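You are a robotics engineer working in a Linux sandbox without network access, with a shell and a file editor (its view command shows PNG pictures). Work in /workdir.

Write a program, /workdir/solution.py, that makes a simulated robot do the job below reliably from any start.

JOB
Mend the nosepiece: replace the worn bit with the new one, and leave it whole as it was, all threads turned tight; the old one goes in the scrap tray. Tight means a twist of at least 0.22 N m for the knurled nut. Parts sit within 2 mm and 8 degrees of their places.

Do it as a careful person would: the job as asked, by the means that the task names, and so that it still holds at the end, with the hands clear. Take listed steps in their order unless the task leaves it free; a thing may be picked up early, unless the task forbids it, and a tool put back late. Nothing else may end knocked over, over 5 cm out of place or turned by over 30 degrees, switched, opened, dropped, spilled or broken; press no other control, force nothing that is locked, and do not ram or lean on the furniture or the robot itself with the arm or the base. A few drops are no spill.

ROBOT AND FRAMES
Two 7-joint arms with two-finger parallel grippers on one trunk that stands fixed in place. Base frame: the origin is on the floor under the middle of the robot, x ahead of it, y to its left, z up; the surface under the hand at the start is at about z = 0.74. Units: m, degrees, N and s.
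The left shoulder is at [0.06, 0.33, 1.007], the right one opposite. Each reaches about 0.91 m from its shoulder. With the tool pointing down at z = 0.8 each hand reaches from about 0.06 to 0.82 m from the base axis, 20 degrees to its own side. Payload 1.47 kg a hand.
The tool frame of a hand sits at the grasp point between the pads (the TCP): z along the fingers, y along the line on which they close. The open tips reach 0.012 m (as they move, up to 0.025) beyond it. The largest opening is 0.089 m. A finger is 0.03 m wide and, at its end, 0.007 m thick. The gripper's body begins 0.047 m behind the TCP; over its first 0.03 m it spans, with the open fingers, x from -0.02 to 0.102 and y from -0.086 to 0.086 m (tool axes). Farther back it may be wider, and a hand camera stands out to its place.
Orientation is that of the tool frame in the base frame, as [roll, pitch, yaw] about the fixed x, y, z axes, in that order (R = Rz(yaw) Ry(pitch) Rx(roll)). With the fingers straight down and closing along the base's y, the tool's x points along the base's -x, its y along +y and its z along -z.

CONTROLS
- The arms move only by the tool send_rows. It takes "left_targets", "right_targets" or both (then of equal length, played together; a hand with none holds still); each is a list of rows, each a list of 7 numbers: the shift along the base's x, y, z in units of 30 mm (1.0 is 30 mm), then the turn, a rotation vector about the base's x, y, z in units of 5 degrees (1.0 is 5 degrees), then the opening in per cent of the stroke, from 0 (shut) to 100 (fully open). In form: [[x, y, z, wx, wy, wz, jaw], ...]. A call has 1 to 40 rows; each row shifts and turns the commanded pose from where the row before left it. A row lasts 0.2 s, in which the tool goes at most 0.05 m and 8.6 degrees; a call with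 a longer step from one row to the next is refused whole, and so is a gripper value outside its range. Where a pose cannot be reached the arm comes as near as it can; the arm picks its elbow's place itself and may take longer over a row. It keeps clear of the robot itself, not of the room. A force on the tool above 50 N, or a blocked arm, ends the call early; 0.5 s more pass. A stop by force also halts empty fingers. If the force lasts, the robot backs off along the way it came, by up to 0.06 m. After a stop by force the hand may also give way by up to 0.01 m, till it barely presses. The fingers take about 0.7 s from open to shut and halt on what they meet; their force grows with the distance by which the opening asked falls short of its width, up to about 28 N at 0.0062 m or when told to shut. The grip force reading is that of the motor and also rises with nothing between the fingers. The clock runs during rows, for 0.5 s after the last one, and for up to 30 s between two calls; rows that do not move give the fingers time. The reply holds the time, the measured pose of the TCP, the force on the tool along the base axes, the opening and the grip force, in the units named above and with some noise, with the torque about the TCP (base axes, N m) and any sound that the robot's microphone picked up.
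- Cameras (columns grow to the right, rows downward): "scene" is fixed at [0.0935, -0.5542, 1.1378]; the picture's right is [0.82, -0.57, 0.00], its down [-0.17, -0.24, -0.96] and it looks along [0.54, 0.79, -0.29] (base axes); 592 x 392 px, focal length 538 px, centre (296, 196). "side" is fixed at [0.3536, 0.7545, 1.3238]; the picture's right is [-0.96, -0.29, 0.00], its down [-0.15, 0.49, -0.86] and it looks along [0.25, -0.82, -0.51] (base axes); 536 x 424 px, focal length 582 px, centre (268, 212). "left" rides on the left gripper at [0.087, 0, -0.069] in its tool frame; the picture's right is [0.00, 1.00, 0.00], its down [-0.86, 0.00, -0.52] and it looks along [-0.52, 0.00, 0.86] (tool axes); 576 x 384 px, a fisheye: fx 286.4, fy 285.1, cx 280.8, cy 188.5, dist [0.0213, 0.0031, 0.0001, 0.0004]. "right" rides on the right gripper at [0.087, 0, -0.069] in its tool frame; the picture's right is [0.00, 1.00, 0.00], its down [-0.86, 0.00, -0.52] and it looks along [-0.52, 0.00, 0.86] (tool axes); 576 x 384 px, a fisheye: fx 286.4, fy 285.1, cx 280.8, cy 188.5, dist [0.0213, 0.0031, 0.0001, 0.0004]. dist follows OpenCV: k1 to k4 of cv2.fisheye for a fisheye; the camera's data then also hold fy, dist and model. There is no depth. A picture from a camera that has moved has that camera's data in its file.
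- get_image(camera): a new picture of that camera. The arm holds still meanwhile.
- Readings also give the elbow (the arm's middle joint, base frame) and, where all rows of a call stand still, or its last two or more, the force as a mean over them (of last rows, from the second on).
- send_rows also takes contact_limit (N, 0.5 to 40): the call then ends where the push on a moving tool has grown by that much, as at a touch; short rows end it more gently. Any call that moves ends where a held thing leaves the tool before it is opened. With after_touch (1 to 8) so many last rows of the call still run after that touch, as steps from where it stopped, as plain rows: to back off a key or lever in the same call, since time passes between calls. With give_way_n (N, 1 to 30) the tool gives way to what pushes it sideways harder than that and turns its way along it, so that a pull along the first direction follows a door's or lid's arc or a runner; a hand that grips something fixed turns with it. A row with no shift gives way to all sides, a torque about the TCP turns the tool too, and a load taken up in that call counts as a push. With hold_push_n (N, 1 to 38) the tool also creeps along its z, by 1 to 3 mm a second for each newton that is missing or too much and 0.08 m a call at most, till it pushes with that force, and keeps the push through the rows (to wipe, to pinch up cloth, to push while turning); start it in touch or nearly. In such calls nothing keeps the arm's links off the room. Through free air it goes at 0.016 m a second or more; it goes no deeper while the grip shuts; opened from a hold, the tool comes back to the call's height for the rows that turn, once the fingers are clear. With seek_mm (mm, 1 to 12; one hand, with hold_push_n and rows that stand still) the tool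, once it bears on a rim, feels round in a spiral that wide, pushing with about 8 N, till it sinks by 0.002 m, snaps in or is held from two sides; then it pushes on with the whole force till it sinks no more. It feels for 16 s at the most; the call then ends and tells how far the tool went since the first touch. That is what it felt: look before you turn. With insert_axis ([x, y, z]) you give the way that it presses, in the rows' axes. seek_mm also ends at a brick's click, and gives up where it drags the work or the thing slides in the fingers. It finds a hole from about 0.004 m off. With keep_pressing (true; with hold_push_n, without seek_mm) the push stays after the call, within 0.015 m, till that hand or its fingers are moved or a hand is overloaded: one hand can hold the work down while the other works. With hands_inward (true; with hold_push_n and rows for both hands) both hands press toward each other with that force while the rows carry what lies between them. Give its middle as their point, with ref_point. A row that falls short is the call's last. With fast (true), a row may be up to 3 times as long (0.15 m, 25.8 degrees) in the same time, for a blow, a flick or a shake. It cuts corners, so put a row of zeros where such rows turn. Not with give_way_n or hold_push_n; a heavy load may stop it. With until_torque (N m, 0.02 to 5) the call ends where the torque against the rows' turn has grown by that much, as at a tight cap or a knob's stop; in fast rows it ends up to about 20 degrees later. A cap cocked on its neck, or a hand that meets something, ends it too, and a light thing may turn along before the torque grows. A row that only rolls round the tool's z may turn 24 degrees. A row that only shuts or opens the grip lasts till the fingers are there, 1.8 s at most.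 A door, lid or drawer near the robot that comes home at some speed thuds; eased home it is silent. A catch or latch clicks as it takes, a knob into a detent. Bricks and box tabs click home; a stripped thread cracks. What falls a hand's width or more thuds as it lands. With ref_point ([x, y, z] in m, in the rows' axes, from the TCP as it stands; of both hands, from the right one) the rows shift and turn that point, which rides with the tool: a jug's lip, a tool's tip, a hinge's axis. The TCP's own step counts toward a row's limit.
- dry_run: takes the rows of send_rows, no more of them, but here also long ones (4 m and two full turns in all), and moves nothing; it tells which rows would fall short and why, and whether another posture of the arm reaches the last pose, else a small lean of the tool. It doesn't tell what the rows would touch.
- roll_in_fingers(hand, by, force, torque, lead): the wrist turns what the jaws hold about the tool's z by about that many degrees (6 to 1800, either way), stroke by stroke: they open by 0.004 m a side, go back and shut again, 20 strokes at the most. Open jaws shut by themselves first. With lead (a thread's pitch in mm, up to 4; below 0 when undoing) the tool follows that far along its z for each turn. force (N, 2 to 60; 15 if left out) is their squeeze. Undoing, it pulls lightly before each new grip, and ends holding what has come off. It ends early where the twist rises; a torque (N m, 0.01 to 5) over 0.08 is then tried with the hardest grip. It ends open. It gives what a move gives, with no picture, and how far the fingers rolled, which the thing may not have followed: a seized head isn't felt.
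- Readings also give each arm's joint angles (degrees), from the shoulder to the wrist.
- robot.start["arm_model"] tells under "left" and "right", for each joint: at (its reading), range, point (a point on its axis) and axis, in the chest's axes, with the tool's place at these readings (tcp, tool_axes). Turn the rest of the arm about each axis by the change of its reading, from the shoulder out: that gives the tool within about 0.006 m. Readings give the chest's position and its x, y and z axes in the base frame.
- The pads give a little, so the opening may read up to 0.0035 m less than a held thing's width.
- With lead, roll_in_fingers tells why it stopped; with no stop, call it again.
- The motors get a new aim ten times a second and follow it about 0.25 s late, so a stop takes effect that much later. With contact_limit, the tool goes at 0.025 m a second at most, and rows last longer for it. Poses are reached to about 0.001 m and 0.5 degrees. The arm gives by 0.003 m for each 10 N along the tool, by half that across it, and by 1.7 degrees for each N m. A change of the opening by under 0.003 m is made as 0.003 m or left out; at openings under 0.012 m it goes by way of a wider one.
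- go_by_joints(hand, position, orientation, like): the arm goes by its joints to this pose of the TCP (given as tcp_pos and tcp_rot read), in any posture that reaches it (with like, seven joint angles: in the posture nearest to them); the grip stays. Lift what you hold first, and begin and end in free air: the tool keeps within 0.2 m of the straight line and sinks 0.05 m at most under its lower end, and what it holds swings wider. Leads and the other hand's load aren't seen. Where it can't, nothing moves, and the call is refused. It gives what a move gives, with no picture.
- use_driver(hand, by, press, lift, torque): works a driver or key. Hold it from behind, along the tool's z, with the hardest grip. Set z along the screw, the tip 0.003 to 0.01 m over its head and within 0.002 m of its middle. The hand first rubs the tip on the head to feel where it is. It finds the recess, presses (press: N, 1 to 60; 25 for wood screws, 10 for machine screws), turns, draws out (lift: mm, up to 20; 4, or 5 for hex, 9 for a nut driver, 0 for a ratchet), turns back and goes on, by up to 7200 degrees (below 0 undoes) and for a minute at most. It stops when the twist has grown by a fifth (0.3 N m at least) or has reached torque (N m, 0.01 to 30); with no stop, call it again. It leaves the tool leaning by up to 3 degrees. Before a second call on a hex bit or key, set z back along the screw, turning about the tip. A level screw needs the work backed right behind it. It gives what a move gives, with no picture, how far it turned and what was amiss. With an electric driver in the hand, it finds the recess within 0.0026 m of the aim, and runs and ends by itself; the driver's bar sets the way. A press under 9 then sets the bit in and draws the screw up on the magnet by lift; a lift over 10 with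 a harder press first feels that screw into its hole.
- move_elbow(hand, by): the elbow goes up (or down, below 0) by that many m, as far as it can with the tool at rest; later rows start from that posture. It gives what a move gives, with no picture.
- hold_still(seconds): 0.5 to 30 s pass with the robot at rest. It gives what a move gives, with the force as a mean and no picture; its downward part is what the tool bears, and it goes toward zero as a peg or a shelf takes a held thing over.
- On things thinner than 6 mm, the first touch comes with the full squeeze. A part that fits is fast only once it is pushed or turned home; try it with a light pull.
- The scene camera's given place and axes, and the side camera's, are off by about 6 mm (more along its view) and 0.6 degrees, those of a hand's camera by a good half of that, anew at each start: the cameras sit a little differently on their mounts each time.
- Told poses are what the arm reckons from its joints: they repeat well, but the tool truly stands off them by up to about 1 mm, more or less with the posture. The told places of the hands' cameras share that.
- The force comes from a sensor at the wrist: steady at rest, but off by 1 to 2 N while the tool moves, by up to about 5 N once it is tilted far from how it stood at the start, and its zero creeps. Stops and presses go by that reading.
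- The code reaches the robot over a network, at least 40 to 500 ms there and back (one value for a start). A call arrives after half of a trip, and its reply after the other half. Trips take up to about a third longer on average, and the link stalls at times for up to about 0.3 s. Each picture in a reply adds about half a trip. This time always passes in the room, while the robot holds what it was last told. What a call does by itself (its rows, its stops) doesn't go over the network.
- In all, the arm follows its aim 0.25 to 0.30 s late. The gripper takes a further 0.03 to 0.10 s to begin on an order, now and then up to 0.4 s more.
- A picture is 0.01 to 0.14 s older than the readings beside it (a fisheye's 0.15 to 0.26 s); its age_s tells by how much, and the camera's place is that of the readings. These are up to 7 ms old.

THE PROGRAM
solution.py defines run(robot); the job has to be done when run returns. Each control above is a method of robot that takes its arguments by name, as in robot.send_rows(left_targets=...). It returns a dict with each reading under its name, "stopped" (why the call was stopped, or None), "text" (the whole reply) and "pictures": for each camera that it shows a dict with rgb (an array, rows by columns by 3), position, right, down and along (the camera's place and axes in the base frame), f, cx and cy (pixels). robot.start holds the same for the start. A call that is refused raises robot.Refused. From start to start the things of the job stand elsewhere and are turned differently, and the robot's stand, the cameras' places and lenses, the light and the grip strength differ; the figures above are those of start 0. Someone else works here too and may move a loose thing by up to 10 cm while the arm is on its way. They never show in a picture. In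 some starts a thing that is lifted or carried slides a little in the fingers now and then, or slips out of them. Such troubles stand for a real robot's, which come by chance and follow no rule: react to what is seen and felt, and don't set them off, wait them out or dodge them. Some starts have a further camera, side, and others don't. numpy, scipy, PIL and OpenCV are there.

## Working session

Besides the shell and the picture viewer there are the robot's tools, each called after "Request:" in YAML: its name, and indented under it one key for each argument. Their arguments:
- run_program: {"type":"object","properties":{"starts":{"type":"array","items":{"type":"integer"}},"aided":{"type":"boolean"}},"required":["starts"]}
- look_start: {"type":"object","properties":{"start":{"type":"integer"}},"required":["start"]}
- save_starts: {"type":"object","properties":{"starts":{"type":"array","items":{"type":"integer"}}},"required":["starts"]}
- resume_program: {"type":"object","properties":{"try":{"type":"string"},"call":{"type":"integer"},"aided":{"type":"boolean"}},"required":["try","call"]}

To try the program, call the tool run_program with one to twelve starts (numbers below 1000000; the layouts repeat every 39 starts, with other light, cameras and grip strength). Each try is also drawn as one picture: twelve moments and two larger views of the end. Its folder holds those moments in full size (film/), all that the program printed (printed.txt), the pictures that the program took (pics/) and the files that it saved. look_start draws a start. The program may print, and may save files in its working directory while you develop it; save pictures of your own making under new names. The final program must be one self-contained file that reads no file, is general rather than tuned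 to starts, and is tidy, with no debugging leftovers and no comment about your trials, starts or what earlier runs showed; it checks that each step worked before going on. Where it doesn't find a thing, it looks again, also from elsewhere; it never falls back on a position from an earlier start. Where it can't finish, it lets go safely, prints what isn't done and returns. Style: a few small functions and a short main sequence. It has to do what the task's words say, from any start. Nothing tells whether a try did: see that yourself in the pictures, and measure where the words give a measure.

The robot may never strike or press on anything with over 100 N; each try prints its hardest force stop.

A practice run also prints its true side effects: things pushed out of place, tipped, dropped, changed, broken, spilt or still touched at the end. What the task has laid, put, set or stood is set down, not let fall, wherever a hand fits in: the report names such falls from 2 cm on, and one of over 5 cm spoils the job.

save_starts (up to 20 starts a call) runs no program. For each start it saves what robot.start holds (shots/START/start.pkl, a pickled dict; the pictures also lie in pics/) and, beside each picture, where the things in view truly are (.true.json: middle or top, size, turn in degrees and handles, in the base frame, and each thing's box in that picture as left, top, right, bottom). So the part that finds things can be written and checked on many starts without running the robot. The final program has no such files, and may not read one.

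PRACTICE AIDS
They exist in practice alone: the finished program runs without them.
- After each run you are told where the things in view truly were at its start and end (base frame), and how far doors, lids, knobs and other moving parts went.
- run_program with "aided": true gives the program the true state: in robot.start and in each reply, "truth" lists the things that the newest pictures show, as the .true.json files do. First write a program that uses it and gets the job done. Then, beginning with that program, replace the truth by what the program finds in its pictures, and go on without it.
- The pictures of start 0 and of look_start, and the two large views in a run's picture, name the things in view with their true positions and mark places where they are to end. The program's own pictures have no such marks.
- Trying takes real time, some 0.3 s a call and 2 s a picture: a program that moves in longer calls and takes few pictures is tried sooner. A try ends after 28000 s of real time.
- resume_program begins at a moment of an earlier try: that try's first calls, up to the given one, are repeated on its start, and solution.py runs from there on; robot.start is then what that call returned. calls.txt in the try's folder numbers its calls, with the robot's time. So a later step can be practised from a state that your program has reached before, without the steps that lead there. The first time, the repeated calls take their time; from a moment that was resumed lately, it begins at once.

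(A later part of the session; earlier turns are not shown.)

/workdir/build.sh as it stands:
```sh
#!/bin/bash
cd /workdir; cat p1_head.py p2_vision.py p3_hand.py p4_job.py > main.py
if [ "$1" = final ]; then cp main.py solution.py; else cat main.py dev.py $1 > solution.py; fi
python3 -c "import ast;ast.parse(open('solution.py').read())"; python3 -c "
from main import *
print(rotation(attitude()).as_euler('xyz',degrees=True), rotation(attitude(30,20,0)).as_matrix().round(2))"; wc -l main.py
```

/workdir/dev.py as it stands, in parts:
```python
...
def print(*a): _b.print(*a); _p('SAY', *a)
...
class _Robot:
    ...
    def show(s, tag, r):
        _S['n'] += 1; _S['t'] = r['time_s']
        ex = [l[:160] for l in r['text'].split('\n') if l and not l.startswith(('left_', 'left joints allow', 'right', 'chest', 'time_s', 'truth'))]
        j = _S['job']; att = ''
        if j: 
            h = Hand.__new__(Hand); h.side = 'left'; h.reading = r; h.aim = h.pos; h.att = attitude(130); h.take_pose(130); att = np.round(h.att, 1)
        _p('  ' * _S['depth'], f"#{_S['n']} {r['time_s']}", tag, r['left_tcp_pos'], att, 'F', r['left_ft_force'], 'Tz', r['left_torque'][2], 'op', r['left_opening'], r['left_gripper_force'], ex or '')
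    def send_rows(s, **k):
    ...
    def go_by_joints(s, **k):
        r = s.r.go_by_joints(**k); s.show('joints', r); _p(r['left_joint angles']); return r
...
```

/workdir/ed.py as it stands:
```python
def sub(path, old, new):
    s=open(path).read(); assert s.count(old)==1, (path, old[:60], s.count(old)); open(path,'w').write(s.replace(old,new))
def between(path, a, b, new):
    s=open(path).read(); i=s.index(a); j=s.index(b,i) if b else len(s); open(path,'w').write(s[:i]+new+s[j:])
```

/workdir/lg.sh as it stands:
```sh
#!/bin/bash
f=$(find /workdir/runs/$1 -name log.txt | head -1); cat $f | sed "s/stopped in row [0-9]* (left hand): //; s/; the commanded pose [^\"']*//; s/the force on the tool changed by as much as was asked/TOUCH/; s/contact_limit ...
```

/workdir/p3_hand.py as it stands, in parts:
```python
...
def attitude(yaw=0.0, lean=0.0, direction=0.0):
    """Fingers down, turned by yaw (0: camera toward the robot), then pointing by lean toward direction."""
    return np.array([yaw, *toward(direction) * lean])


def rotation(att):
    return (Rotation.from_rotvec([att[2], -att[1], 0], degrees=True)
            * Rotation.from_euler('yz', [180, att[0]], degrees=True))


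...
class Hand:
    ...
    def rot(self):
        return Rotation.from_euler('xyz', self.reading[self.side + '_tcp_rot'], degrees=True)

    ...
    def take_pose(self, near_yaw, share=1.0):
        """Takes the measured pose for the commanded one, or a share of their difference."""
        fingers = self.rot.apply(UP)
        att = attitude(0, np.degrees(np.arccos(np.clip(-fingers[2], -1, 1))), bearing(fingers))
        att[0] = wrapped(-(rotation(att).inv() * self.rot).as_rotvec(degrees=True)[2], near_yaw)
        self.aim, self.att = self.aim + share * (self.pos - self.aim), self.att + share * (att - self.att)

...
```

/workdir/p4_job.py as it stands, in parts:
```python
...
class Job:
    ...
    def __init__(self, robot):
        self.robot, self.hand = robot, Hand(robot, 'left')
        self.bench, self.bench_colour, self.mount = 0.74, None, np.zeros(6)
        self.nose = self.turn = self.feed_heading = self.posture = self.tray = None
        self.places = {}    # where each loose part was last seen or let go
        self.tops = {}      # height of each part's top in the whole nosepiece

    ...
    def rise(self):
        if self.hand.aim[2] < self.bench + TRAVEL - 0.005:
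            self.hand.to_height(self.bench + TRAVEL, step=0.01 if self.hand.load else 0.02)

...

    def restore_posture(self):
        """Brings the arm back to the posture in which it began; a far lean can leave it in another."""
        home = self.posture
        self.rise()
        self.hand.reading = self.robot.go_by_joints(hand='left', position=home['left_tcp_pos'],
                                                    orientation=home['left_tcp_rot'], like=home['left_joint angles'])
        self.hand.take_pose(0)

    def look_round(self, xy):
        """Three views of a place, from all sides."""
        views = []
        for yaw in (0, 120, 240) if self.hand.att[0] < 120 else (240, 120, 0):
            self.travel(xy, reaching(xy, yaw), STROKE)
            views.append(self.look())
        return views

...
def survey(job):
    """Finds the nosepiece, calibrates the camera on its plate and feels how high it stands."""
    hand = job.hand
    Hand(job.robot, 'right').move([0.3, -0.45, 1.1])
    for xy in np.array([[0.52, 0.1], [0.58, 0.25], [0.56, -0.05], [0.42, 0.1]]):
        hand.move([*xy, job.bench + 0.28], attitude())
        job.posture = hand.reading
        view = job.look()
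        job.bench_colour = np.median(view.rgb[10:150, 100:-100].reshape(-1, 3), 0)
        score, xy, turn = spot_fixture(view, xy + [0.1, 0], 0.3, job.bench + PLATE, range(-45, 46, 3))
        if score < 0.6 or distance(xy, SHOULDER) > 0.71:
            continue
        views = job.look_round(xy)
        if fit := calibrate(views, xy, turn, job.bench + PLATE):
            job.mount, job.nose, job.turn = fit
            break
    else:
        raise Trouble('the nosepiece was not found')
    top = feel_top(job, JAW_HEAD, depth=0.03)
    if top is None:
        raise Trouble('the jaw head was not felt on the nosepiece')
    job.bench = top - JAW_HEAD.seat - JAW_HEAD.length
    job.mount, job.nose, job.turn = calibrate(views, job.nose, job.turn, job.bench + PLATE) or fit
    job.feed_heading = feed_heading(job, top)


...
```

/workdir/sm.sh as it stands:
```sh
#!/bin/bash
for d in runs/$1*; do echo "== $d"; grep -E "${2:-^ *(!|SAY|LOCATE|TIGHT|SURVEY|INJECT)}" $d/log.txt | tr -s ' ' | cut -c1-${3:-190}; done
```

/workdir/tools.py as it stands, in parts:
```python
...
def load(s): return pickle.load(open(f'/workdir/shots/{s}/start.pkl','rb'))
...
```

```bash
cd /workdir && ./lg.sh 028_start1 | cut -c1-200 | sed -n '/> put_on knurled nut/,$p' | grep -v " 1r \[.*op 0.08"
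```

```text
 > put_on knurled nut
   > fetch knurled nut
     > find knurled nut
       #269 541.4 4r [0.6328, 0.0059, 0.9591] [0.2 0.1 0.2] F [0.4, 0.9, 0.3] Tz 0.0 op 0.0085 0.0 
       #270 543.2 5r [0.5022, 0.0761, 0.9589] [0.1 0.1 0. ] F [0.3, 0.8, 0.8] Tz 0.0 op 0.0887 0.1 
       #273 546.5 6r [0.5041, 0.0755, 0.9592] [120. 0.3 -0.1] F [0.5, 0.5, 0.9] Tz 0.0 op 0.0887 0.0 
       #276 549.7 6r [0.5039, 0.0756, 0.9592] [240.1 -0. 0.1] F [0.4, 0.4, 0.7] Tz 0.0 op 0.0887 0.0 
LOCATE knurled nut 0.04 m 0.85 [0.502 0.0769 0.7477] [0. 0. 0.] err [ 0. 0.9 -1.3] knurled nut [0.502, 0.076, 0.749] y-89.0 t0 @550.7 0.3s
     > close_on knurled nut [0.502 0.0769 0.7683] [ 0. 0. -0.] 0.036
       #279 554.3 11r [0.5022, 0.0769, 0.9595] [-0.4 -0.1 0.1] F [0.3, 0.7, 0.6] Tz 0.0 op 0.052 0.0 
       #280 555.2 1r [0.5023, 0.077, 0.9594] [-0.1 -0.1 0.1] F [0.5, 0.6, 0.9] Tz 0.0 op 0.052 0.0 
       #281 556.8 4r [0.5027, 0.0767, 0.8591] [-0.1 -0.1 0.1] F [0.4, 0.5, 1.0] Tz 0.01 op 0.052 0.1 
       #282 562.2 23r cl=3 [0.5032, 0.077, 0.7671] [-0.1 -0.1 0.1] F [0.3, 0.6, 1.0] Tz 0.01 op 0.052 0.1 
       #283 564.1 1r [0.503, 0.0771, 0.7672] [-0.1 -0.1 0. ] F [0.5, 1.0, 1.0] Tz 0.0 op 0.036 27.8 
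     < close_on True 
     #284 566.3 7r [0.5027, 0.0773, 0.7925] [-0.1 -0.1 0. ] F [0.4, 0.3, 0.3] Tz -0.01 op 0.036 27.5 
     #285 570.5 17r [0.5028, 0.0774, 0.9591] [-0.1 -0.1 0. ] F [0.4, 0.6, 0.3] Tz 0.0 op 0.036 28.1 
   #286 572.8 8r [0.6331, 0.0053, 0.9597] [-0.1 0. 0. ] F [0.4, 0.6, 0.4] Tz 0.0 op 0.036 27.5 
   > insert [0.6332 0.0057 0.8373]
     #287 581.5 40r cl=3 [0.6329, 0.0056, 0.8388] [-0.1 -0.1 0. ] F [0.9, 0.1, 0.3] Tz 0.0 op 0.036 28.1 
     #288 582.9 2r cl=3 [0.6339, 0.0048, 0.8367] [-0.1 0.1 -0.1] F [0.4, 0.6, 1.3] Tz 0.0 op 0.036 27.4 ["TOUCH's line, as far along as the tool got"]
   #289 584.0 1r [0.6336, 0.0061, 0.8368] [-0.1 -0. -0.1] F [0.4, 0.6, 0.9] Tz 0.0 op 0.052 0.1 
   > feel_top knurled nut
     #290 586.1 7r [0.6332, 0.0057, 0.959] [-0.1 -0. -0.1] F [0.4, 0.4, 0.3] Tz 0.0 op 0.052 0.0 
     #291 587.6 1r [0.633, 0.0066, 0.9593] [-0.1 0.1 -0.1] F [0.5, 0.5, 0.6] Tz 0.0 op 0.0304 0.1 
     #292 588.6 1r [0.633, 0.0065, 0.9592] [-0.1 0.1 -0.1] F [0.6, 0.5, 0.4] Tz 0.0 op 0.0304 0.1 
     #293 596.9 39r cl=2.5 [0.6326, 0.006, 0.8522] [0.4 0. 0. ] F [0.4, 0.5, 1.3] Tz -0.01 op 0.0301 0.0 ["TOUCH's line, as far along as the tool go"]
     #294 597.9 1r [0.6335, 0.0062, 0.8563] [0.4 0. 0. ] F [0.4, 0.6, 0.6] Tz 0.0 op 0.0301 0.1 
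   < feel_top 0.8271999999999999 
 > tighten
   #295 599.0 1r [0.6335, 0.0062, 0.8563] [0.4 0. 0. ] F [0.4, 0.5, 0.8] Tz 0.0 op 0.0461 0.1 
   #296 604.4 23r [0.6333, 0.0058, 0.8381] [179.8 0.1 -0.3] F [0.6, 0.3, 0.4] Tz 0.0 op 0.0461 0.0 
   #297 605.6 1r [0.6328, 0.0051, 0.8382] [179.5 0.1 -0.4] F [-0.9, -1.6, 0.9] Tz 0.0 op 0.036 27.6 
   #298 610.5 19r until_torque=0.1 [0.6332, 0.0051, 0.8369] [-0.2 -0.2 0. ] F [0.6, -2.4, 1.7] Tz 0.03 op 0.036 27.9 
   #299 611.7 1r [0.6329, 0.0061, 0.8359] [-0.3 -0.2 0. ] F [0.5, 0.5, 0.6] Tz 0.0 op 0.0464 0.2 
   #300 614.2 8r [0.6332, 0.0062, 0.8352] [180.1 -0.1 -0.2] F [0.2, 0.6, 0.5] Tz 0.01 op 0.0461 0.2 
   #301 615.3 1r [0.6329, 0.0052, 0.8361] [180. 0. -0.3] F [-0.5, -2.0, 0.7] Tz 0.0 op 0.036 27.6 
   #302 619.9 19r until_torque=0.1 [0.6332, 0.005, 0.8353] [-0.3 -0.2 0.1] F [2.5, -3.6, 0.7] Tz 0.03 op 0.036 27.7 
   #303 621.5 1r [0.6332, 0.005, 0.8352] [-0.3 -0.2 0.2] F [0.4, 0.5, 0.7] Tz 0.01 op 0.0461 0.0 
   #304 623.8 8r [0.6337, 0.0059, 0.8357] [179.9 0. 0.2] F [0.5, 0.7, 0.7] Tz -0.01 op 0.0461 0.1 
   #305 625.0 1r [0.6335, 0.0052, 0.8358] [179.7 0. 0.1] F [2.1, -1.8, 0.5] Tz 0.0 op 0.036 28.0 
   #306 631.2 19r until_torque=0.1 [0.6325, 0.0051, 0.835] [-0.4 -0.2 0. ] F [-1.1, -2.0, 2.6] Tz 0.04 op 0.036 27.8 
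   #307 632.4 1r [0.6333, 0.0064, 0.8338] [ 0.1 -0.2 -0. ] F [0.1, 0.5, 0.8] Tz 0.0 op 0.0461 0.0 
   #308 634.7 8r [0.6331, 0.0059, 0.8338] [180.1 0. -0.3] F [0.3, 0.5, 0.8] Tz 0.0 op 0.0461 0.1 
   #309 636.4 1r [0.6332, 0.0051, 0.8343] [179.9 0.1 -0.2] F [2.4, -1.9, 0.6] Tz 0.02 op 0.036 27.9 
   #310 641.0 19r until_torque=0.1 [0.6329, 0.005, 0.8335] [-0.5 -0.3 -0.1] F [1.4, -3.9, 0.5] Tz -0.01 op 0.036 27.6 
   #311 642.1 1r [0.6337, 0.0063, 0.8345] [-0.5 -0.3 0. ] F [0.2, 0.5, 0.5] Tz 0.0 op 0.0461 0.1 
   #312 644.5 8r [0.6333, 0.0058, 0.8349] [180. 0.2 -0.1] F [0.5, 0.7, 0.5] Tz 0.0 op 0.0461 0.1 
   #313 645.6 1r [0.6331, 0.0051, 0.834] [179.8 0.2 -0.1] F [0.7, -1.6, 0.7] Tz -0.04 op 0.036 27.7 
   #314 651.8 19r until_torque=0.1 [0.6329, 0.0052, 0.8331] [-0.4 -0.2 -0.2] F [-1.2, -2.4, 2.5] Tz 0.04 op 0.036 27.6 
   #315 653.0 1r [0.6335, 0.0065, 0.832] [-0.5 -0.2 -0.2] F [0.2, 0.3, 0.6] Tz 0.0 op 0.0461 0.1 
   #316 655.5 8r [0.6333, 0.006, 0.8332] [179.8 0.3 0.1] F [0.3, 0.4, 0.7] Tz 0.0 op 0.0461 0.0 
   #317 656.7 1r [0.6334, 0.005, 0.8334] [179.8 0.3 -0. ] F [1.8, -1.8, 0.4] Tz -0.02 op 0.036 28.4 
   #318 661.9 19r until_torque=0.1 [0.6328, 0.005, 0.8325] [ 0.7 -0.1 -0.1] F [0.0, -0.7, 0.4] Tz -0.06 op 0.036 28.3 ['the torque grew by the amount asked']
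   #319 663.1 1r [0.6328, 0.0051, 0.8325] [ 0.8 -0.1 -0.1] F [0.3, 0.5, 0.1] Tz -0.01 op 0.0461 0.1 
   #320 664.6 4r [0.6328, 0.0061, 0.833] [90.3 -0.2 -0.1] F [0.4, 0.6, 0.4] Tz 0.0 op 0.0461 0.0 
   #321 666.0 1r [0.6328, 0.0061, 0.8335] [90.1 -0.1 -0.1] F [0.9, 0.0, 0.4] Tz 0.02 op 0.036 27.9 
   #322 671.3 36r until_torque=0.32 [0.6331, 0.0054, 0.8333] [63.8 -0. 0. ] F [2.7, -0.9, 0.3] Tz -0.28 op 0.0347 27.9 ['the torque grew by the amount asked']
   #323 672.8 1r [0.6331, 0.0054, 0.8333] [64.4 0. 0. ] F [0.3, 0.3, 0.2] Tz 0.0 op 0.0504 0.1 
   > feel_top knurled nut
     #324 675.0 7r [0.6332, 0.0054, 0.959] [64.4 0. 0. ] F [0.1, 0.5, 0.0] Tz 0.0 op 0.0504 0.0 
     #325 676.3 3r [0.6328, 0.0058, 0.9594] [0.2 0.1 0. ] F [0.2, 0.1, 0.4] Tz 0.0 op 0.0304 0.1 
     #326 677.3 1r [0.6328, 0.0056, 0.9594] [0.5 0.1 0. ] F [0.3, 0.4, 0.5] Tz 0.01 op 0.0304 0.1 
     #327 685.9 39r cl=2.5 [0.6335, 0.005, 0.8478] [0.5 0.1 0. ] F [0.0, 0.5, 0.8] Tz 0.0 op 0.0304 0.1 ["TOUCH's line, as far along as the tool go"]
     #328 686.9 1r [0.6328, 0.0065, 0.8516] [0.5 0.1 0. ] F [0.4, 0.6, 0.3] Tz 0.0 op 0.0304 0.1 
   < feel_top 0.8228 
 #329 687.8 1r [0.6329, 0.0064, 0.8516] [0.5 0.1 0. ] F [0.0, 0.5, 0.4] Tz 0.0 op 0.0304 0.1 
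TIGHT knurled nut [0.633, 0.005, 0.814] y-102.0 t0 @687.8
 > put_on jaw head
   > fetch jaw head
     > find jaw head
       #331 690.1 6r [0.6322, 0.0067, 0.9582] [0.5 0. 0. ] F [0.3, 0.7, -0.1] Tz 0.0 op 0.0304 0.1 
       #332 692.6 9r [0.503, 0.2147, 0.9586] [-0.1 -0.3 -0.1] F [0.0, 0.8, 0.2] Tz 0.0 op 0.0887 0.0 
       #335 695.9 6r [0.5034, 0.2153, 0.9591] [120. 0.1 -0.2] F [0.4, 0.6, 0.5] Tz 0.0 op 0.0887 0.1 
       #338 699.1 6r [0.5033, 0.2152, 0.9588] [240.1 0.1 0.2] F [0.4, 0.7, 0.5] Tz 0.0 op 0.0887 0.0 
LOCATE jaw head 0.04 m 0.65 [0.5033 0.2152 0.753 ] [359. 0. 0.] err [0.3 1.1 1. ] jaw head [0.511, 0.214, 0.761] y-91.0 t0 @700.1 0.5s
     > close_on jaw head [0.5033 0.2152 0.7683] [-1.083 0. -0. ] 0.022
       #341 703.9 11r [0.5033, 0.2149, 0.9591] [-1.1 0.2 -0.2] F [0.2, 0.6, 0.5] Tz 0.0 op 0.0376 0.0 
       #342 704.9 1r [0.5034, 0.215, 0.9591] [-1.1 0.2 -0.2] F [0.3, 0.7, 0.5] Tz 0.0 op 0.0376 0.0 
       #343 706.5 4r [0.5034, 0.2151, 0.8595] [-1.1 0.1 -0. ] F [0.5, 0.6, 0.2] Tz 0.0 op 0.0376 0.1 
       #344 712.0 23r cl=3 [0.5034, 0.2152, 0.7666] [-1.1 0.2 -0. ] F [0.2, 0.5, 0.4] Tz 0.0 op 0.0376 0.0 
       #345 713.1 1r [0.5033, 0.215, 0.7668] [-1.1 0.2 -0. ] F [0.1, 0.0, 0.6] Tz -0.01 op 0.022 28.3 
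     < close_on True 
     #346 715.2 7r [0.5028, 0.2149, 0.7927] [-1.1 0.2 -0. ] F [0.4, 0.7, -0.4] Tz 0.01 op 0.022 27.8 
     #347 719.4 17r [0.503, 0.2152, 0.9591] [-1.1 0.2 -0. ] F [0.2, 0.5, -0.4] Tz 0.0 op 0.022 27.9 
   #348 722.8 13r [0.6337, 0.0057, 0.9595] [1.5 0.2 0.2] F [0.5, 0.7, 0.2] Tz 0.01 op 0.022 27.4 
   > insert [0.6332 0.0057 0.8783]
     #349 728.7 28r cl=3 [0.6329, 0.0052, 0.8869] [1.4 0.1 0.2] F [0.3, 0.0, -0.1] Tz 0.01 op 0.022 28.3 ["TOUCH's line, as far along as the tool go"]
     #350 732.0 5r hold_push_n=20 seek_mm=2.5 [0.6329, 0.0054, 0.8761] [ 1.5 -0.2 -0.1] F [-0.2, -0.5, 1.1] Tz 0.02 op 0.022 27.9 ['the left tool went since the first touch: [0.0002, 0.0001, -0.0085]'
   #351 733.2 1r [0.6329, 0.0055, 0.876] [ 1.5 -0.2 -0.1] F [0.2, 0.4, -0.1] Tz 0.01 op 0.038 0.0 
   > feel_top jaw head
     #352 734.9 5r [0.6329, 0.0051, 0.9583] [ 1.5 -0.2 -0.2] F [0.5, 0.6, -0.2] Tz 0.0 op 0.038 0.1 
     #353 736.5 1r [0.6341, 0.0055, 0.9592] [ 0. -0.2 -0.1] F [0.1, 0.5, 0.1] Tz 0.0 op 0.0 21.3 
     #354 737.5 1r [0.6341, 0.0055, 0.9593] [ 0. -0.2 -0.1] F [0.3, 0.4, 0.2] Tz 0.0 op 0.0 21.9 
     #355 741.6 17r cl=2.5 [0.6335, 0.0053, 0.9172] [ 0. -0.2 -0.1] F [0.1, 0.6, 0.7] Tz 0.01 op 0.0 21.8 ["TOUCH's line, as far along as the tool go"]
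     #356 742.5 1r [0.6331, 0.0066, 0.9213] [ 0. -0.2 -0.2] F [0.1, 0.3, 0.0] Tz 0.01 op 0.0 21.6 
   < feel_top 0.8922 
   > feed_heading 0.8922
     #357 743.7 2r [0.6332, 0.006, 0.9591] [ 0. -0.2 -0.1] F [-0.1, 0.7, -0.2] Tz 0.01 op 0.0 21.7 
     #361 748.5 6r [0.6334, 0.0065, 0.9592] [120.4 -0.1 0.2] F [0.4, 0.5, 0.3] Tz 0.01 op 0.0887 0.0 
     #364 751.6 6r [0.633, 0.006, 0.9595] [240. 0. 0.] F [0.4, 0.6, -0.1] Tz 0.0 op 0.0887 0.0 
   < feed_heading 3.75 jaw head [0.641, 0.005, 0.871] y-88.0 t0 @752.6
SAY The nosepiece is mended and the worn bit lies in the scrap tray.
 > withdraw
   #367 760.2 31r [0.4499, 0.2508, 0.9589] [-0.1 0.1 0.3] F [0.3, 0.3, -0.2] Tz 0.0 op 0.0887 0.0 
```

```bash
cd /workdir && cat > kin.py <<'EOF'
import pickle, numpy as np
from scipy.spatial.transform import Rotation as R
from scipy.optimize import least_squares
np.set_printoptions(suppress=True, precision=3, linewidth=200)
def model(s): return pickle.load(open(f'shots/{s}/start.pkl','rb'))['arm_model']['left']
m=model(0)
J=m['joints'] if 'joints' in m else m
def fk(q, elbow=False):
    p=np.array(m['tcp'],float); A=np.array(m['tool_axes'],float).T; e=np.array(J[3]['point'],float)
    for i in reversed(range(7)):
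        j=J[i]; r=R.from_rotvec(np.array(j['axis'])*np.radians(q[i]-j['at'])); o=np.array(j['point'])
        p=r.apply(p-o)+o; A=r.as_matrix()@A
        if i<3: e=r.apply(e-o)+o
    return (p+[0,0,1.007],A,e+[0,0,1.007])
def ik(p,rot,like):
    f=lambda q: np.r_[(fk(q)[0]-p)*1000, (R.from_matrix(fk(q)[1])*rot.inv()).as_rotvec(degrees=True)*5,(q-like)*0.01]
    return least_squares(f,np.array(like,float)).x
if __name__=='__main__':
    for j in J: print(j)
    import main as M
    for s in range(8): print([j['at'] for j in model(s)['joints']])
    for like in ([20,25,0,99,0,70,-155],[0,25,20,99,0,70,-155],[139,-24,-99,98,-24,78,-135]):
      for p in ([0.52,0.1,1.02],[0.45,0.1,1.05]):
        q=ik(np.array(p),M.rotation(M.attitude()),like); print(p,q,fk(q)[2])
    a=np.array([175.2, -64.2, -91.1, 75.0, -65.7, 91.1, -96.2]); b=ik(np.array([0.45,0.1,1.05]),M.rotation(M.attitude()),[20,25,0,99,0,70,-155])
    for a in (a,np.array([139,-24,-99,98,-24,78,-135]),np.array([85.7, -41.7, -44.1, 112.0, -28.1, 99.2, -135.0])):
        print([np.round(fk(a+(b-a)*t)[0],2).tolist() for t in np.linspace(0,1,7)])
EOF
python3 kin.py
```

```text
at
range
point
axis
slides
tcp
tool_axesTraceback (most recent call last):
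  File "/workdir/kin.py", line 21, in <module>
    for s in range(8): print([j['at'] for j in model(s)['joints']])
                                               ~~~~~~~~^^^^^^^^^^
KeyError: 'joints'
```

```bash
cd /workdir && sed -i "s/^J=.*/J=[{k:m[k][i] for k in ('at','range','point','axis')} for i in range(7)]/; s/print(\[j\['at'\] for j in model(s)\['joints'\]\])/print(model(s)['at'])/" kin.py && python3 kin.py
```

```text
{'at': 85.68, 'range': [-175.0, 175.0], 'point': [0.06, 0.33, 0.0], 'axis': [0.0, 0.0, -1.0]}
{'at': -41.71, 'range': [-116.0, 118.0], 'point': [0.06, 0.33, 0.0], 'axis': [0.9972, 0.0753, 0.0]}
{'at': -44.13, 'range': [-175.0, 175.0], 'point': [0.0453, 0.5244, 0.2187], 'axis': [0.0501, -0.6635, -0.7465]}
{'at': 112.03, 'range': [-3.0, 181.0], 'point': [0.0839, 0.4991, 0.2438], 'axis': [0.6765, 0.5724, -0.4633]}
{'at': -28.1, 'range': [-175.0, 175.0], 'point': [0.3413, 0.2945, 0.367], 'axis': [-0.6998, 0.6955, -0.1626]}
{'at': 99.25, 'range': [-95.0, 178.0], 'point': [0.3413, 0.2945, 0.367], 'axis': [0.7048, 0.7095, 0.0015]}
{'at': -135.05, 'range': [-175.0, 175.0], 'point': [0.3955, 0.241, 0.2702], 'axis': [-0.0025, 0.0003, 1.0]}
[85.68, -41.71, -44.13, 112.03, -28.1, 99.25, -135.05]
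[39.41, -15.57, -14.13, 116.98, -3.84, 78.18, -153.43]
[79.62, -53.23, -41.85, 125.33, -32.95, 97.98, -133.83]
[61.36, -29.19, -23.46, 120.87, -11.2, 86.32, -138.64]
[84.8, -35.84, -47.97, 118.02, -25.8, 87.97, -136.1]
[83.69, -45.64, -43.61, 117.79, -29.84, 97.62, -134.35]
[65.76, -41.0, -25.48, 119.27, -16.49, 98.43, -136.49]
[54.48, -24.05, -40.8, 124.05, -16.02, 75.17, -159.57]
[0.52, 0.1, 1.02] [  23.556    7.046    3.214   99.723   -0.411   73.245 -153.141] [0.139 0.292 1.291]
[0.45, 0.1, 1.05] [  24.967   -5.235    5.296  109.063    0.496   76.153 -149.883] [0.081 0.315 1.304]
[0.52, 0.1, 1.02] [   4.243    7.65    23.939   99.708   -3.233   73.321 -151.084] [0.145 0.302 1.291]
[0.45, 0.1, 1.05] [   5.166   -5.735   24.071  109.053    2.405   76.201 -151.45 ] [0.076 0.307 1.303]
[0.52, 0.1, 1.02] [ 139.845  -24.734  -99.922   98.663  -24.925   77.99  -135.538] [0.193 0.375 1.269]
[0.45, 0.1, 1.05] [ 119.084  -28.883  -72.19   107.638  -27.617   82.848 -127.045] [0.166 0.417 1.271]
[[0.54, -0.09, 0.96], [0.56, 0.02, 1.13], [0.52, 0.1, 1.24], [0.46, 0.12, 1.29], [0.43, 0.1, 1.26], [0.43, 0.08, 1.17], [0.45, 0.1, 1.05]]
[[0.52, 0.1, 1.03], [0.51, 0.11, 1.08], [0.49, 0.11, 1.11], [0.47, 0.11, 1.12], [0.46, 0.11, 1.11], [0.46, 0.1, 1.09], [0.45, 0.1, 1.05]]
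[[0.4, 0.24, 1.13], [0.39, 0.22, 1.15], [0.39, 0.19, 1.15], [0.4, 0.17, 1.14], [0.41, 0.14, 1.12], [0.43, 0.12, 1.09], [0.45, 0.1, 1.05]]
```

```bash
cd /workdir && python3 - <<'EOF'
from ed import *
sub('p1_head.py','''BOLTS =''','''POSTURE = [25, 7, 0, 100, 0, 73, -150]     # joint angles with the elbow upright, far from their ends
BOLTS =''')
between('p4_job.py','    def restore_posture','    def look_round','''    def restore_posture(self):
        """Goes over the front of the bench with the elbow upright; it drifts, most of all in a far lean."""
        self.rise()
        self.hand.reading = self.robot.go_by_joints(hand='left', position=[0.52, 0.1, self.bench + 0.28],
                                                    orientation=[180, 0, 180], like=POSTURE)
        self.hand.take_pose(0)

''')
sub('p4_job.py','self.feed_heading = self.posture = self.tray','self.feed_heading = self.tray')
sub('p4_job.py','''        job.posture = hand.reading
''','')
sub('p4_job.py','''[0.3, -0.45, 1.1])
''','''[0.3, -0.45, 1.1])
    job.restore_posture()
''')
sub('dev.py',"r['left_gripper_force'], ex or '')","r['left_gripper_force'], 'J', *[int(a) for a in r['left_joint angles'][:3]], ex or '')")
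EOF
./build.sh
```

```text
[1.80000000e+02 1.27222187e-14 1.80000000e+02] [[-0.81 -0.47  0.34]
 [-0.5   0.87  0.  ]
 [-0.3  -0.17 -0.94]]
1006 main.py
```

Request:
run_program:
  starts: [0,2,4,5,6,7]
  aided: true

```text
start 0: the program ran to its end; ended at 719 s after 362 calls; force stops 0; side effects: none; picture: runs/029_start0/film.png
truly, at the start (base frame, m): new bit middle [0.672, -0.038, 0.789], turned -97.0 degrees; guide tube middle [0.633, 0.105, 0.835], turned -90.0 degrees; knurled nut middle [0.633, 0.105, 0.814], turned -90.0 degrees; jaw head middle [0.641, 0.105, 0.872], turned -90.0 degrees; scrap tray top [0.543, -0.095, 0.744], turned -90.0 degrees; scrap tray middle [0.543, -0.095, 0.754], turned -90.0 degrees
truly, at the end (base frame, m): new bit middle [0.633, 0.105, 0.837], turned -89.0 degrees; guide tube middle [0.634, 0.105, 0.835], turned -90.0 degrees; knurled nut middle [0.633, 0.105, 0.814], turned -104.0 degrees; jaw head middle [0.642, 0.104, 0.871], turned -91.0 degrees; worn bit middle [0.542, -0.094, 0.748], turned 30.0 degrees; scrap tray top [0.543, -0.095, 0.744], turned -90.0 degrees; kitting board middle [0.633, 0.295, 0.748], turned -90.0 degrees; leaflet middle [0.841, 0.182, 0.873], turned -85.0 degrees; scrap tray middle [0.543, -0.095, 0.754], turned -90.0 degrees; kitting board middle [0.669, -0.063, 0.749], turned -97.0 degrees
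The nosepiece is mended and the worn bit lies in the scrap tray.

start 2: the program ran to its end; ended at 1167 s after 531 calls; force stops 0; side effects: none; picture: runs/029_start2/film.png
truly, at the start (base frame, m): new bit middle [0.667, 0.014, 0.789], turned -97.0 degrees; guide tube middle [0.633, 0.155, 0.835], turned -90.0 degrees; knurled nut middle [0.633, 0.155, 0.814], turned -90.0 degrees; jaw head middle [0.641, 0.155, 0.872], turned -90.0 degrees; scrap tray top [0.543, -0.045, 0.744], turned -90.0 degrees; scrap tray middle [0.543, -0.045, 0.754], turned -90.0 degrees; kitting board middle [0.633, 0.345, 0.748], turned -90.0 degrees
truly, at the end (base frame, m): new bit middle [0.633, 0.155, 0.837], turned -88.0 degrees; guide tube middle [0.633, 0.155, 0.835], turned -137.0 degrees; knurled nut middle [0.633, 0.155, 0.814], turned 92.0 degrees; jaw head middle [0.641, 0.155, 0.871], turned -91.0 degrees; worn bit middle [0.543, -0.042, 0.748], turned 30.0 degrees; scrap tray top [0.543, -0.045, 0.744], turned -90.0 degrees; kitting board middle [0.633, 0.345, 0.748], turned -90.0 degrees; scrap tray middle [0.543, -0.045, 0.754], turned -90.0 degrees; kitting board middle [0.664, -0.011, 0.749], turned -97.0 degrees; leaflet middle [0.823, 0.107, 0.873], turned -89.0 degrees
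Trying again: the guide tube slipped.
Trying again: the return spring slipped.
Trying again: the guide tube slipped.
The nosepiece is mended and the worn bit lies in the scrap tray.

start 4: the program ran to its end; ended at 1266 s after 680 calls; force stops 0; side effects: none; picture: runs/029_start4/film.png
truly, at the start (base frame, m): new bit middle [0.666, -0.096, 0.789], turned -66.0 degrees; guide tube middle [0.633, 0.055, 0.835], turned -90.0 degrees; knurled nut middle [0.633, 0.055, 0.814], turned -90.0 degrees; jaw head middle [0.641, 0.055, 0.872], turned -90.0 degrees; scrap tray top [0.543, -0.145, 0.744], turned -90.0 degrees; scrap tray middle [0.543, -0.145, 0.754], turned -90.0 degrees; kitting board middle [0.676, -0.119, 0.749], turned -66.0 degrees; kitting board middle [0.633, 0.245, 0.748], turned -90.0 degrees
truly, at the end (base frame, m): new bit middle [0.633, 0.055, 0.837], turned -54.0 degrees; guide tube middle [0.634, 0.055, 0.835], turned -90.0 degrees; knurled nut middle [0.633, 0.055, 0.814], turned 50.0 degrees; jaw head middle [0.642, 0.055, 0.871], turned -90.0 degrees; worn bit middle [0.541, -0.142, 0.748], turned 30.0 degrees; scrap tray top [0.543, -0.145, 0.744], turned -90.0 degrees; kitting board middle [0.633, 0.245, 0.748], turned -90.0 degrees
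Trying again: the knurled nut slipped.
Trying again: the knurled nut slipped.
Trying again: the jaw head slipped.
The nosepiece is mended and the worn bit lies in the scrap tray.

start 5: the program ran to its end; ended at 853 s after 409 calls; force stops 0; side effects: none; picture: runs/029_start5/film.png
truly, at the start (base frame, m): new bit middle [0.691, -0.021, 0.789], turned -91.0 degrees; guide tube middle [0.683, 0.105, 0.835], turned -90.0 degrees; knurled nut middle [0.683, 0.105, 0.814], turned -90.0 degrees; jaw head middle [0.691, 0.105, 0.872], turned -90.0 degrees; scrap tray top [0.593, -0.095, 0.744], turned -90.0 degrees; scrap tray middle [0.593, -0.095, 0.754], turned -90.0 degrees; kitting board middle [0.691, -0.046, 0.749], turned -91.0 degrees
truly, at the end (base frame, m): new bit middle [0.683, 0.105, 0.837], turned -82.0 degrees; guide tube middle [0.682, 0.105, 0.835], turned -90.0 degrees; knurled nut middle [0.683, 0.105, 0.814], turned -100.0 degrees; jaw head middle [0.69, 0.105, 0.871], turned -89.0 degrees; worn bit middle [0.593, -0.093, 0.748], turned 30.0 degrees; scrap tray top [0.593, -0.095, 0.744], turned -90.0 degrees; kitting board middle [0.683, 0.295, 0.748], turned -90.0 degrees; scrap tray middle [0.593, -0.095, 0.754], turned -90.0 degrees; kitting board middle [0.691, -0.046, 0.749], turned -91.0 degrees
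The nosepiece is mended and the worn bit lies in the scrap tray.

start 6: the program ran to its end; ended at 750 s after 357 calls; force stops 0; side effects: none; picture: runs/029_start6/film.png
truly, at the start (base frame, m): new bit middle [0.646, 0.041, 0.789], turned -80.0 degrees; guide tube middle [0.633, 0.155, 0.835], turned -90.0 degrees; knurled nut middle [0.633, 0.155, 0.814], turned -90.0 degrees; jaw head middle [0.641, 0.155, 0.872], turned -90.0 degrees; scrap tray top [0.543, -0.045, 0.744], turned -90.0 degrees; scrap tray middle [0.543, -0.045, 0.754], turned -90.0 degrees
truly, at the end (base frame, m): new bit middle [0.633, 0.155, 0.837], turned -71.0 degrees; guide tube middle [0.633, 0.155, 0.835], turned -90.0 degrees; knurled nut middle [0.633, 0.155, 0.814], turned -118.0 degrees; jaw head middle [0.641, 0.154, 0.871], turned -91.0 degrees; worn bit middle [0.54, -0.043, 0.748], turned 30.0 degrees; scrap tray top [0.543, -0.045, 0.744], turned -90.0 degrees; kitting board middle [0.633, 0.345, 0.748], turned -90.0 degrees; scrap tray middle [0.543, -0.045, 0.754], turned -90.0 degrees; kitting board middle [0.65, 0.015, 0.749], turned -79.0 degrees
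The nosepiece is mended and the worn bit lies in the scrap tray.

start 7: the program ran to its end; ended at 725 s after 363 calls; force stops 0; side effects: none; picture: runs/029_start7/film.png
truly, at the start (base frame, m): new bit middle [0.658, -0.058, 0.789], turned -93.0 degrees; guide tube middle [0.633, 0.105, 0.835], turned -90.0 degrees; knurled nut middle [0.633, 0.105, 0.814], turned -90.0 degrees; jaw head middle [0.641, 0.105, 0.872], turned -90.0 degrees; scrap tray top [0.543, -0.095, 0.744], turned -90.0 degrees; kitting board middle [0.633, 0.295, 0.748], turned -90.0 degrees; scrap tray middle [0.543, -0.095, 0.754], turned -90.0 degrees
truly, at the end (base frame, m): new bit middle [0.633, 0.105, 0.837], turned -83.0 degrees; guide tube middle [0.633, 0.105, 0.835], turned -89.0 degrees; knurled nut middle [0.633, 0.105, 0.814], turned -99.0 degrees; jaw head middle [0.641, 0.104, 0.871], turned -92.0 degrees; worn bit middle [0.541, -0.091, 0.748], turned 30.0 degrees; scrap tray top [0.543, -0.095, 0.744], turned -90.0 degrees; kitting board middle [0.633, 0.295, 0.748], turned -90.0 degrees; scrap tray middle [0.543, -0.095, 0.754], turned -90.0 degrees; leaflet middle [0.865, 0.214, 0.873], turned -93.0 degrees; kitting board middle [0.656, -0.083, 0.749], turned -93.0 degrees
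The nosepiece is mended and the worn bit lies in the scrap tray.
```

```bash
cd /workdir && ./sm.sh 029_start[24] '^ *(!|SAY|LOCATE|TIGHT|> (tip|bring|put_on|take_off))' 170; ./sm.sh 029 'until_torque=0.32|torque grew|out of reach' 170
```

```text
== runs/029_start2
 > take_off jaw head
 > take_off knurled nut
 > take_off guide tube
 ! draw_tube Slipped('the guide tube slipped')
SAY Trying again: the guide tube slipped.
 > take_off return spring
LOCATE worn bit 0.04 m 0.43 [ 0.5382 -0.0347 0.7463] [121. 96. 0.] err [-4.8 7.3 -1.7] worn bit [0.543, -0.042, 0.748] y30.0 t93 @454.9 0.5s
 > put_on new bit
LOCATE new bit 0.04 m 0.41 [0.6664 0.0135 0.7867] [0. 0. 0.] err [-0.6 -0.5 -2.3] new bit [0.667, 0.014, 0.789] y-97.0 t0 @473.7 0.3s
 > put_on return spring
LOCATE return spring 0.04 m 0.68 [0.5032 0.1544 0.7473] [0. 0. 0.] err [ 0.2 -0.6 -3.7] return spring [0.503, 0.155, 0.751] y19.0 t0 @539.1 0.2s
SAY Trying again: the return spring slipped.
LOCATE return spring 0.04 m 0.62 [0.5413 0.1553 0.748 ] [0. 0. 0.] err [-0.7 -0.7 -3. ] return spring [0.542, 0.156, 0.751] y15.0 t0 @585.8 0.2s
 > bring_into_the_open return spring
LOCATE return spring 0.04 m 0.65 [0.5109 0.1548 0.7473] [0. 0. 0.] err [-0.1 -0.2 -3.7] return spring [0.511, 0.155, 0.751] y15.0 t0 @638.2 0.3s
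 > put_on guide tube
LOCATE guide tube 0.04 m 0.78 [0.5037 0.2958 0.767 ] [0. 0. 0.] err [-0.3 -0.2 0. ] guide tube [0.504, 0.296, 0.767] y106.0 t0 @699.2 0.5s
SAY Trying again: the guide tube slipped.
LOCATE guide tube 0.04 m 0.79 [0.5778 0.2257 0.7514] [374. 93. 0.] err [-0.2 -0.3 0.4] guide tube [0.578, 0.226, 0.751] y-81.0 t95 @746.8 0.7s
 > bring_into_the_open guide tube
LOCATE guide tube 0.04 m 0.83 [0.5135 0.2854 0.7533] [368. 96. 0.] err [-0.5 0.5 2.3] guide tube [0.514, 0.285, 0.751] y-90.0 t95 @798.2 0.6s
 > tip_over
LOCATE guide tube 0.04 m 0.77 [0.3805 0.1283 0.767 ] [0. 0. 0.] err [-0.5 0.3 0. ] guide tube [0.381, 0.128, 0.767] y-138.0 t0 @860.4 0.4s
 > put_on knurled nut
LOCATE knurled nut 0.04 m 0.84 [0.5025 0.2248 0.7505] [0. 0. 0.] err [ 0.5 -0.2 1.5] knurled nut [0.502, 0.225, 0.749] y105.0 t0 @946.0 0.3s
TIGHT knurled nut [0.633, 0.155, 0.814] y92.0 t0 @1090.9
 > put_on jaw head
LOCATE jaw head 0.04 m 0.65 [0.5015 0.3646 0.7552] [363. 0. 0.] err [0.5 0. 3.2] jaw head [0.509, 0.365, 0.761] y-87.0 t0 @1106.0 0.4s
SAY The nosepiece is mended and the worn bit lies in the scrap tray.
== runs/029_start4
 > take_off jaw head
 > take_off knurled nut
 > take_off guide tube
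 > take_off return spring
LOCATE worn bit 0.04 m 0.56 [ 0.5416 -0.1401 0.7473] [120. 93. 0.] err [ 0.6 1.9 -0.7] worn bit [0.541, -0.142, 0.748] y30.0 t93 @311.7 0.7s
 > put_on new bit
LOCATE new bit 0.04 None err None new bit [0.666, -0.096, 0.789] y-66.0 t0 @328.1 0.0s
LOCATE new bit 0.15 m 0.36 [ 0.6673 -0.0957 0.7869] [0. 0. 0.] err [ 1.3 0.3 -2.1] new bit [0.666, -0.096, 0.789] y-66.0 t0 @328.1 0.3s
LOCATE new bit 0.04 m 0.38 [ 0.6673 -0.0955 0.7869] [0. 0. 0.] err [ 1.3 0.5 -2.1] new bit [0.666, -0.096, 0.789] y-66.0 t0 @336.1 0.3s
 > put_on return spring
LOCATE return spring 0.04 m 0.59 [0.5052 0.0548 0.7479] [0. 0. 0.] err [ 1.2 -0.2 -3.1] return spring [0.504, 0.055, 0.751] y-90.0 t0 @397.5 0.2s
 > put_on guide tube
LOCATE guide tube 0.04 m 0.76 [0.5049 0.1946 0.7677] [0. 0. 0.] err [ 0.9 -0.4 0.7] guide tube [0.504, 0.195, 0.767] y-90.0 t0 @449.2 0.5s
 > put_on knurled nut
LOCATE knurled nut 0.04 m 0.75 [0.5032 0.1236 0.7556] [ 57. 110. 0.] err [ 1.2 -0.4 6.6] knurled nut [0.502, 0.124, 0.749] y-90.0 t0 @499.9 0.4s
 > tip_over
 ! tip_over Slipped('the knurled nut slipped')
 ! fetch Slipped('the knurled nut slipped')
SAY Trying again: the knurled nut slipped.
LOCATE knurled nut 0.04 m 0.73 [0.4968 0.126 0.7571] [149. 87. 0.] err [ 0.8 -0. -0.9] knurled nut [0.496, 0.126, 0.758] y-119.0 t90 @546.2 0.4s
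 > tip_over
LOCATE knurled nut 0.04 m 0.82 [0.3856 0.0351 0.7496] [0. 0. 0.] err [1.6 0.1 0.6] knurled nut [0.384, 0.035, 0.749] y126.0 t180 @598.0 0.3s
 > tip_over
LOCATE knurled nut 0.04 m 0.76 [0.3869 0.0212 0.7575] [259. 90. 0.] err [ 0.9 0.2 -0.5] knurled nut [0.386, 0.021, 0.758] y170.0 t90 @645.8 0.4s
 > tip_over
LOCATE knurled nut 0.04 m 0.70 [0.3852 0.0335 0.7549] [148. 90. 0.] err [1.2 0.5 5.9] knurled nut [0.384, 0.033, 0.749] y124.0 t0 @698.1 0.4s
 > tip_over
LOCATE knurled nut 0.04 m 0.75 [0.3935 0.0261 0.7579] [257. 90. 0.] err [ 1.5 0.1 -0.1] knurled nut [0.392, 0.026, 0.758] y170.0 t90 @747.4 0.4s
 > tip_over
LOCATE knurled nut 0.04 m 0.78 [0.3852 0.0335 0.7489] [0. 0. 0.] err [ 1.2 -0.5 -0.1] knurled nut [0.384, 0.034, 0.749] y-108.0 t180 @800.0 0.3s
 > tip_over
LOCATE knurled nut 0.04 m 0.72 [0.3836 0.023 0.7564] [259. 93. 0.] err [ 1.6 1. -1.6] knurled nut [0.382, 0.022, 0.758] y-11.0 t90 @849.7 0.4s
 > tip_over
LOCATE knurled nut 0.04 m 0.73 [0.3843 0.0319 0.7571] [239. 70. 0.] err [ 0.3 -0.1 8.1] knurled nut [0.384, 0.032, 0.749] y5.0 t0 @902.1 0.4s
 > tip_over
 ! tip_over Slipped('the knurled nut slipped')
 ! fetch Slipped('the knurled nut slipped')
SAY Trying again: the knurled nut slipped.
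LOCATE knurled nut 0.04 m 0.71 [0.3825 0.0054 0.7504] [0. 0. 0.] err [1.5 0.4 1.4] knurled nut [0.381, 0.005, 0.749] y60.0 t0 @958.1 0.3s
TIGHT knurled nut [0.633, 0.055, 0.814] y50.0 t0 @1099.7
 > put_on jaw head
LOCATE jaw head 0.04 m 0.63 [0.5046 0.2655 0.7546] [360. 0. 0.] err [ 1.6 -0.6 2.6] jaw head [0.511, 0.266, 0.761] y-91.0 t0 @1110.4 0.4s
 ! fetch Slipped('the jaw head slipped')
SAY Trying again: the jaw head slipped.
LOCATE jaw head 0.04 m 0.81 [0.4668 0.2916 0.7531] [-149. 93. -70.] err [ 1.3 -0.6 0.9] jaw head [0.454, 0.294, 0.749] y120.0 t90 @1147.6 0.6s
 > tip_over
LOCATE jaw head 0.04 m 0.64 [0.3898 0.0276 0.7543] [-170. 0. 0.] err [0.9 0.2 2.3] jaw head [0.381, 0.026, 0.761] y100.0 t0 @1206.9 0.5s
SAY The nosepiece is mended and the worn bit lies in the scrap tray.
== runs/029_start0
 #313 622.2 19r until_torque=0.1 [0.6343, 0.1054, 0.8336] [-0.1 0.3 -0. ] F [0.5, 0.4, 1.0] Tz -0.04 op 0.0361 27.8 J 9 36 14 ['stopped in row 19 (left hand): the torque 
 #317 631.8 36r until_torque=0.32 [0.6336, 0.1053, 0.8334] [61.4 0. -0. ] F [-0.4, 0.1, 0.5] Tz -0.32 op 0.0348 25.1 J 18 36 3 ['stopped in row 17 (left hand): the torque
== runs/029_start2
 #482 1066.0 19r until_torque=0.1 [0.6332, 0.1542, 0.8336] [-0.1 -0. -0.1] F [0.1, -0.7, 1.1] Tz 0.05 op 0.0348 27.8 J 9 33 8 ['stopped in row 19 (left hand): the torque 
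 #486 1074.0 36r until_torque=0.32 [0.633, 0.1546, 0.8353] [77.6 0. 0.2] F [-0.5, 1.5, 1.9] Tz -0.22 op 0.0348 28.0 J 21 32 -5 ['stopped in row 7 (left hand): the torque 
== runs/029_start4
 #578 1075.4 19r until_torque=0.1 [0.6318, 0.0552, 0.8345] [ 1.2 -0.2 -0. ] F [-0.4, -2.0, 1.0] Tz -0.12 op 0.036 27.9 J 17 40 11 ['stopped in row 19 (left hand): the tor
 #582 1084.6 36r until_torque=0.32 [0.6329, 0.0543, 0.8337] [65.3 -0.3 -0.1] F [1.1, -0.8, -0.1] Tz -0.18 op 0.0347 24.7 J 25 40 0 ['stopped in row 14 (left hand): the to
== runs/029_start5
 #360 752.6 19r until_torque=0.1 [0.6826, 0.1052, 0.8342] [ 1.8 0.1 -0.1] F [-0.7, 3.3, 0.4] Tz -0.08 op 0.036 27.9 J 13 46 10 ['stopped in row 19 (left hand): the torque
 #364 761.7 36r until_torque=0.32 [0.6817, 0.1041, 0.8339] [65.9 0. 0. ] F [-1.1, 1.0, 0.6] Tz -0.16 op 0.0348 25.7 J 21 45 -1 ['stopped in row 14 (left hand): the torque
== runs/029_start6
 #308 654.0 19r until_torque=0.1 [0.6338, 0.1553, 0.8334] [167.9 -0.1 0.2] F [-1.6, 0.8, 0.7] Tz -0.09 op 0.0349 25.8 J 34 35 -21 ['stopped in row 3 (left hand): the torq
 #312 661.4 36r until_torque=0.32 [0.6336, 0.154, 0.8335] [77.6 0. 0.1] F [-0.7, -0.1, -0.2] Tz -0.18 op 0.0349 25.8 J 20 33 -4 ['stopped in row 9 (left hand): the torque
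== runs/029_start7
 #314 632.0 18r until_torque=0.1 [0.6332, 0.1048, 0.8329] [1. 0.1 0.1] F [0.9, 0.8, -0.2] Tz -0.11 op 0.0361 27.9 J 10 36 14 ['stopped in row 18 (left hand): the torque g
 #318 640.8 36r until_torque=0.32 [0.633, 0.105, 0.834] [67. -0. -0.1] F [2.2, -0.7, -0.3] Tz -0.17 op 0.0347 25.4 J 18 36 4 ['stopped in row 13 (left hand): the torque g
```

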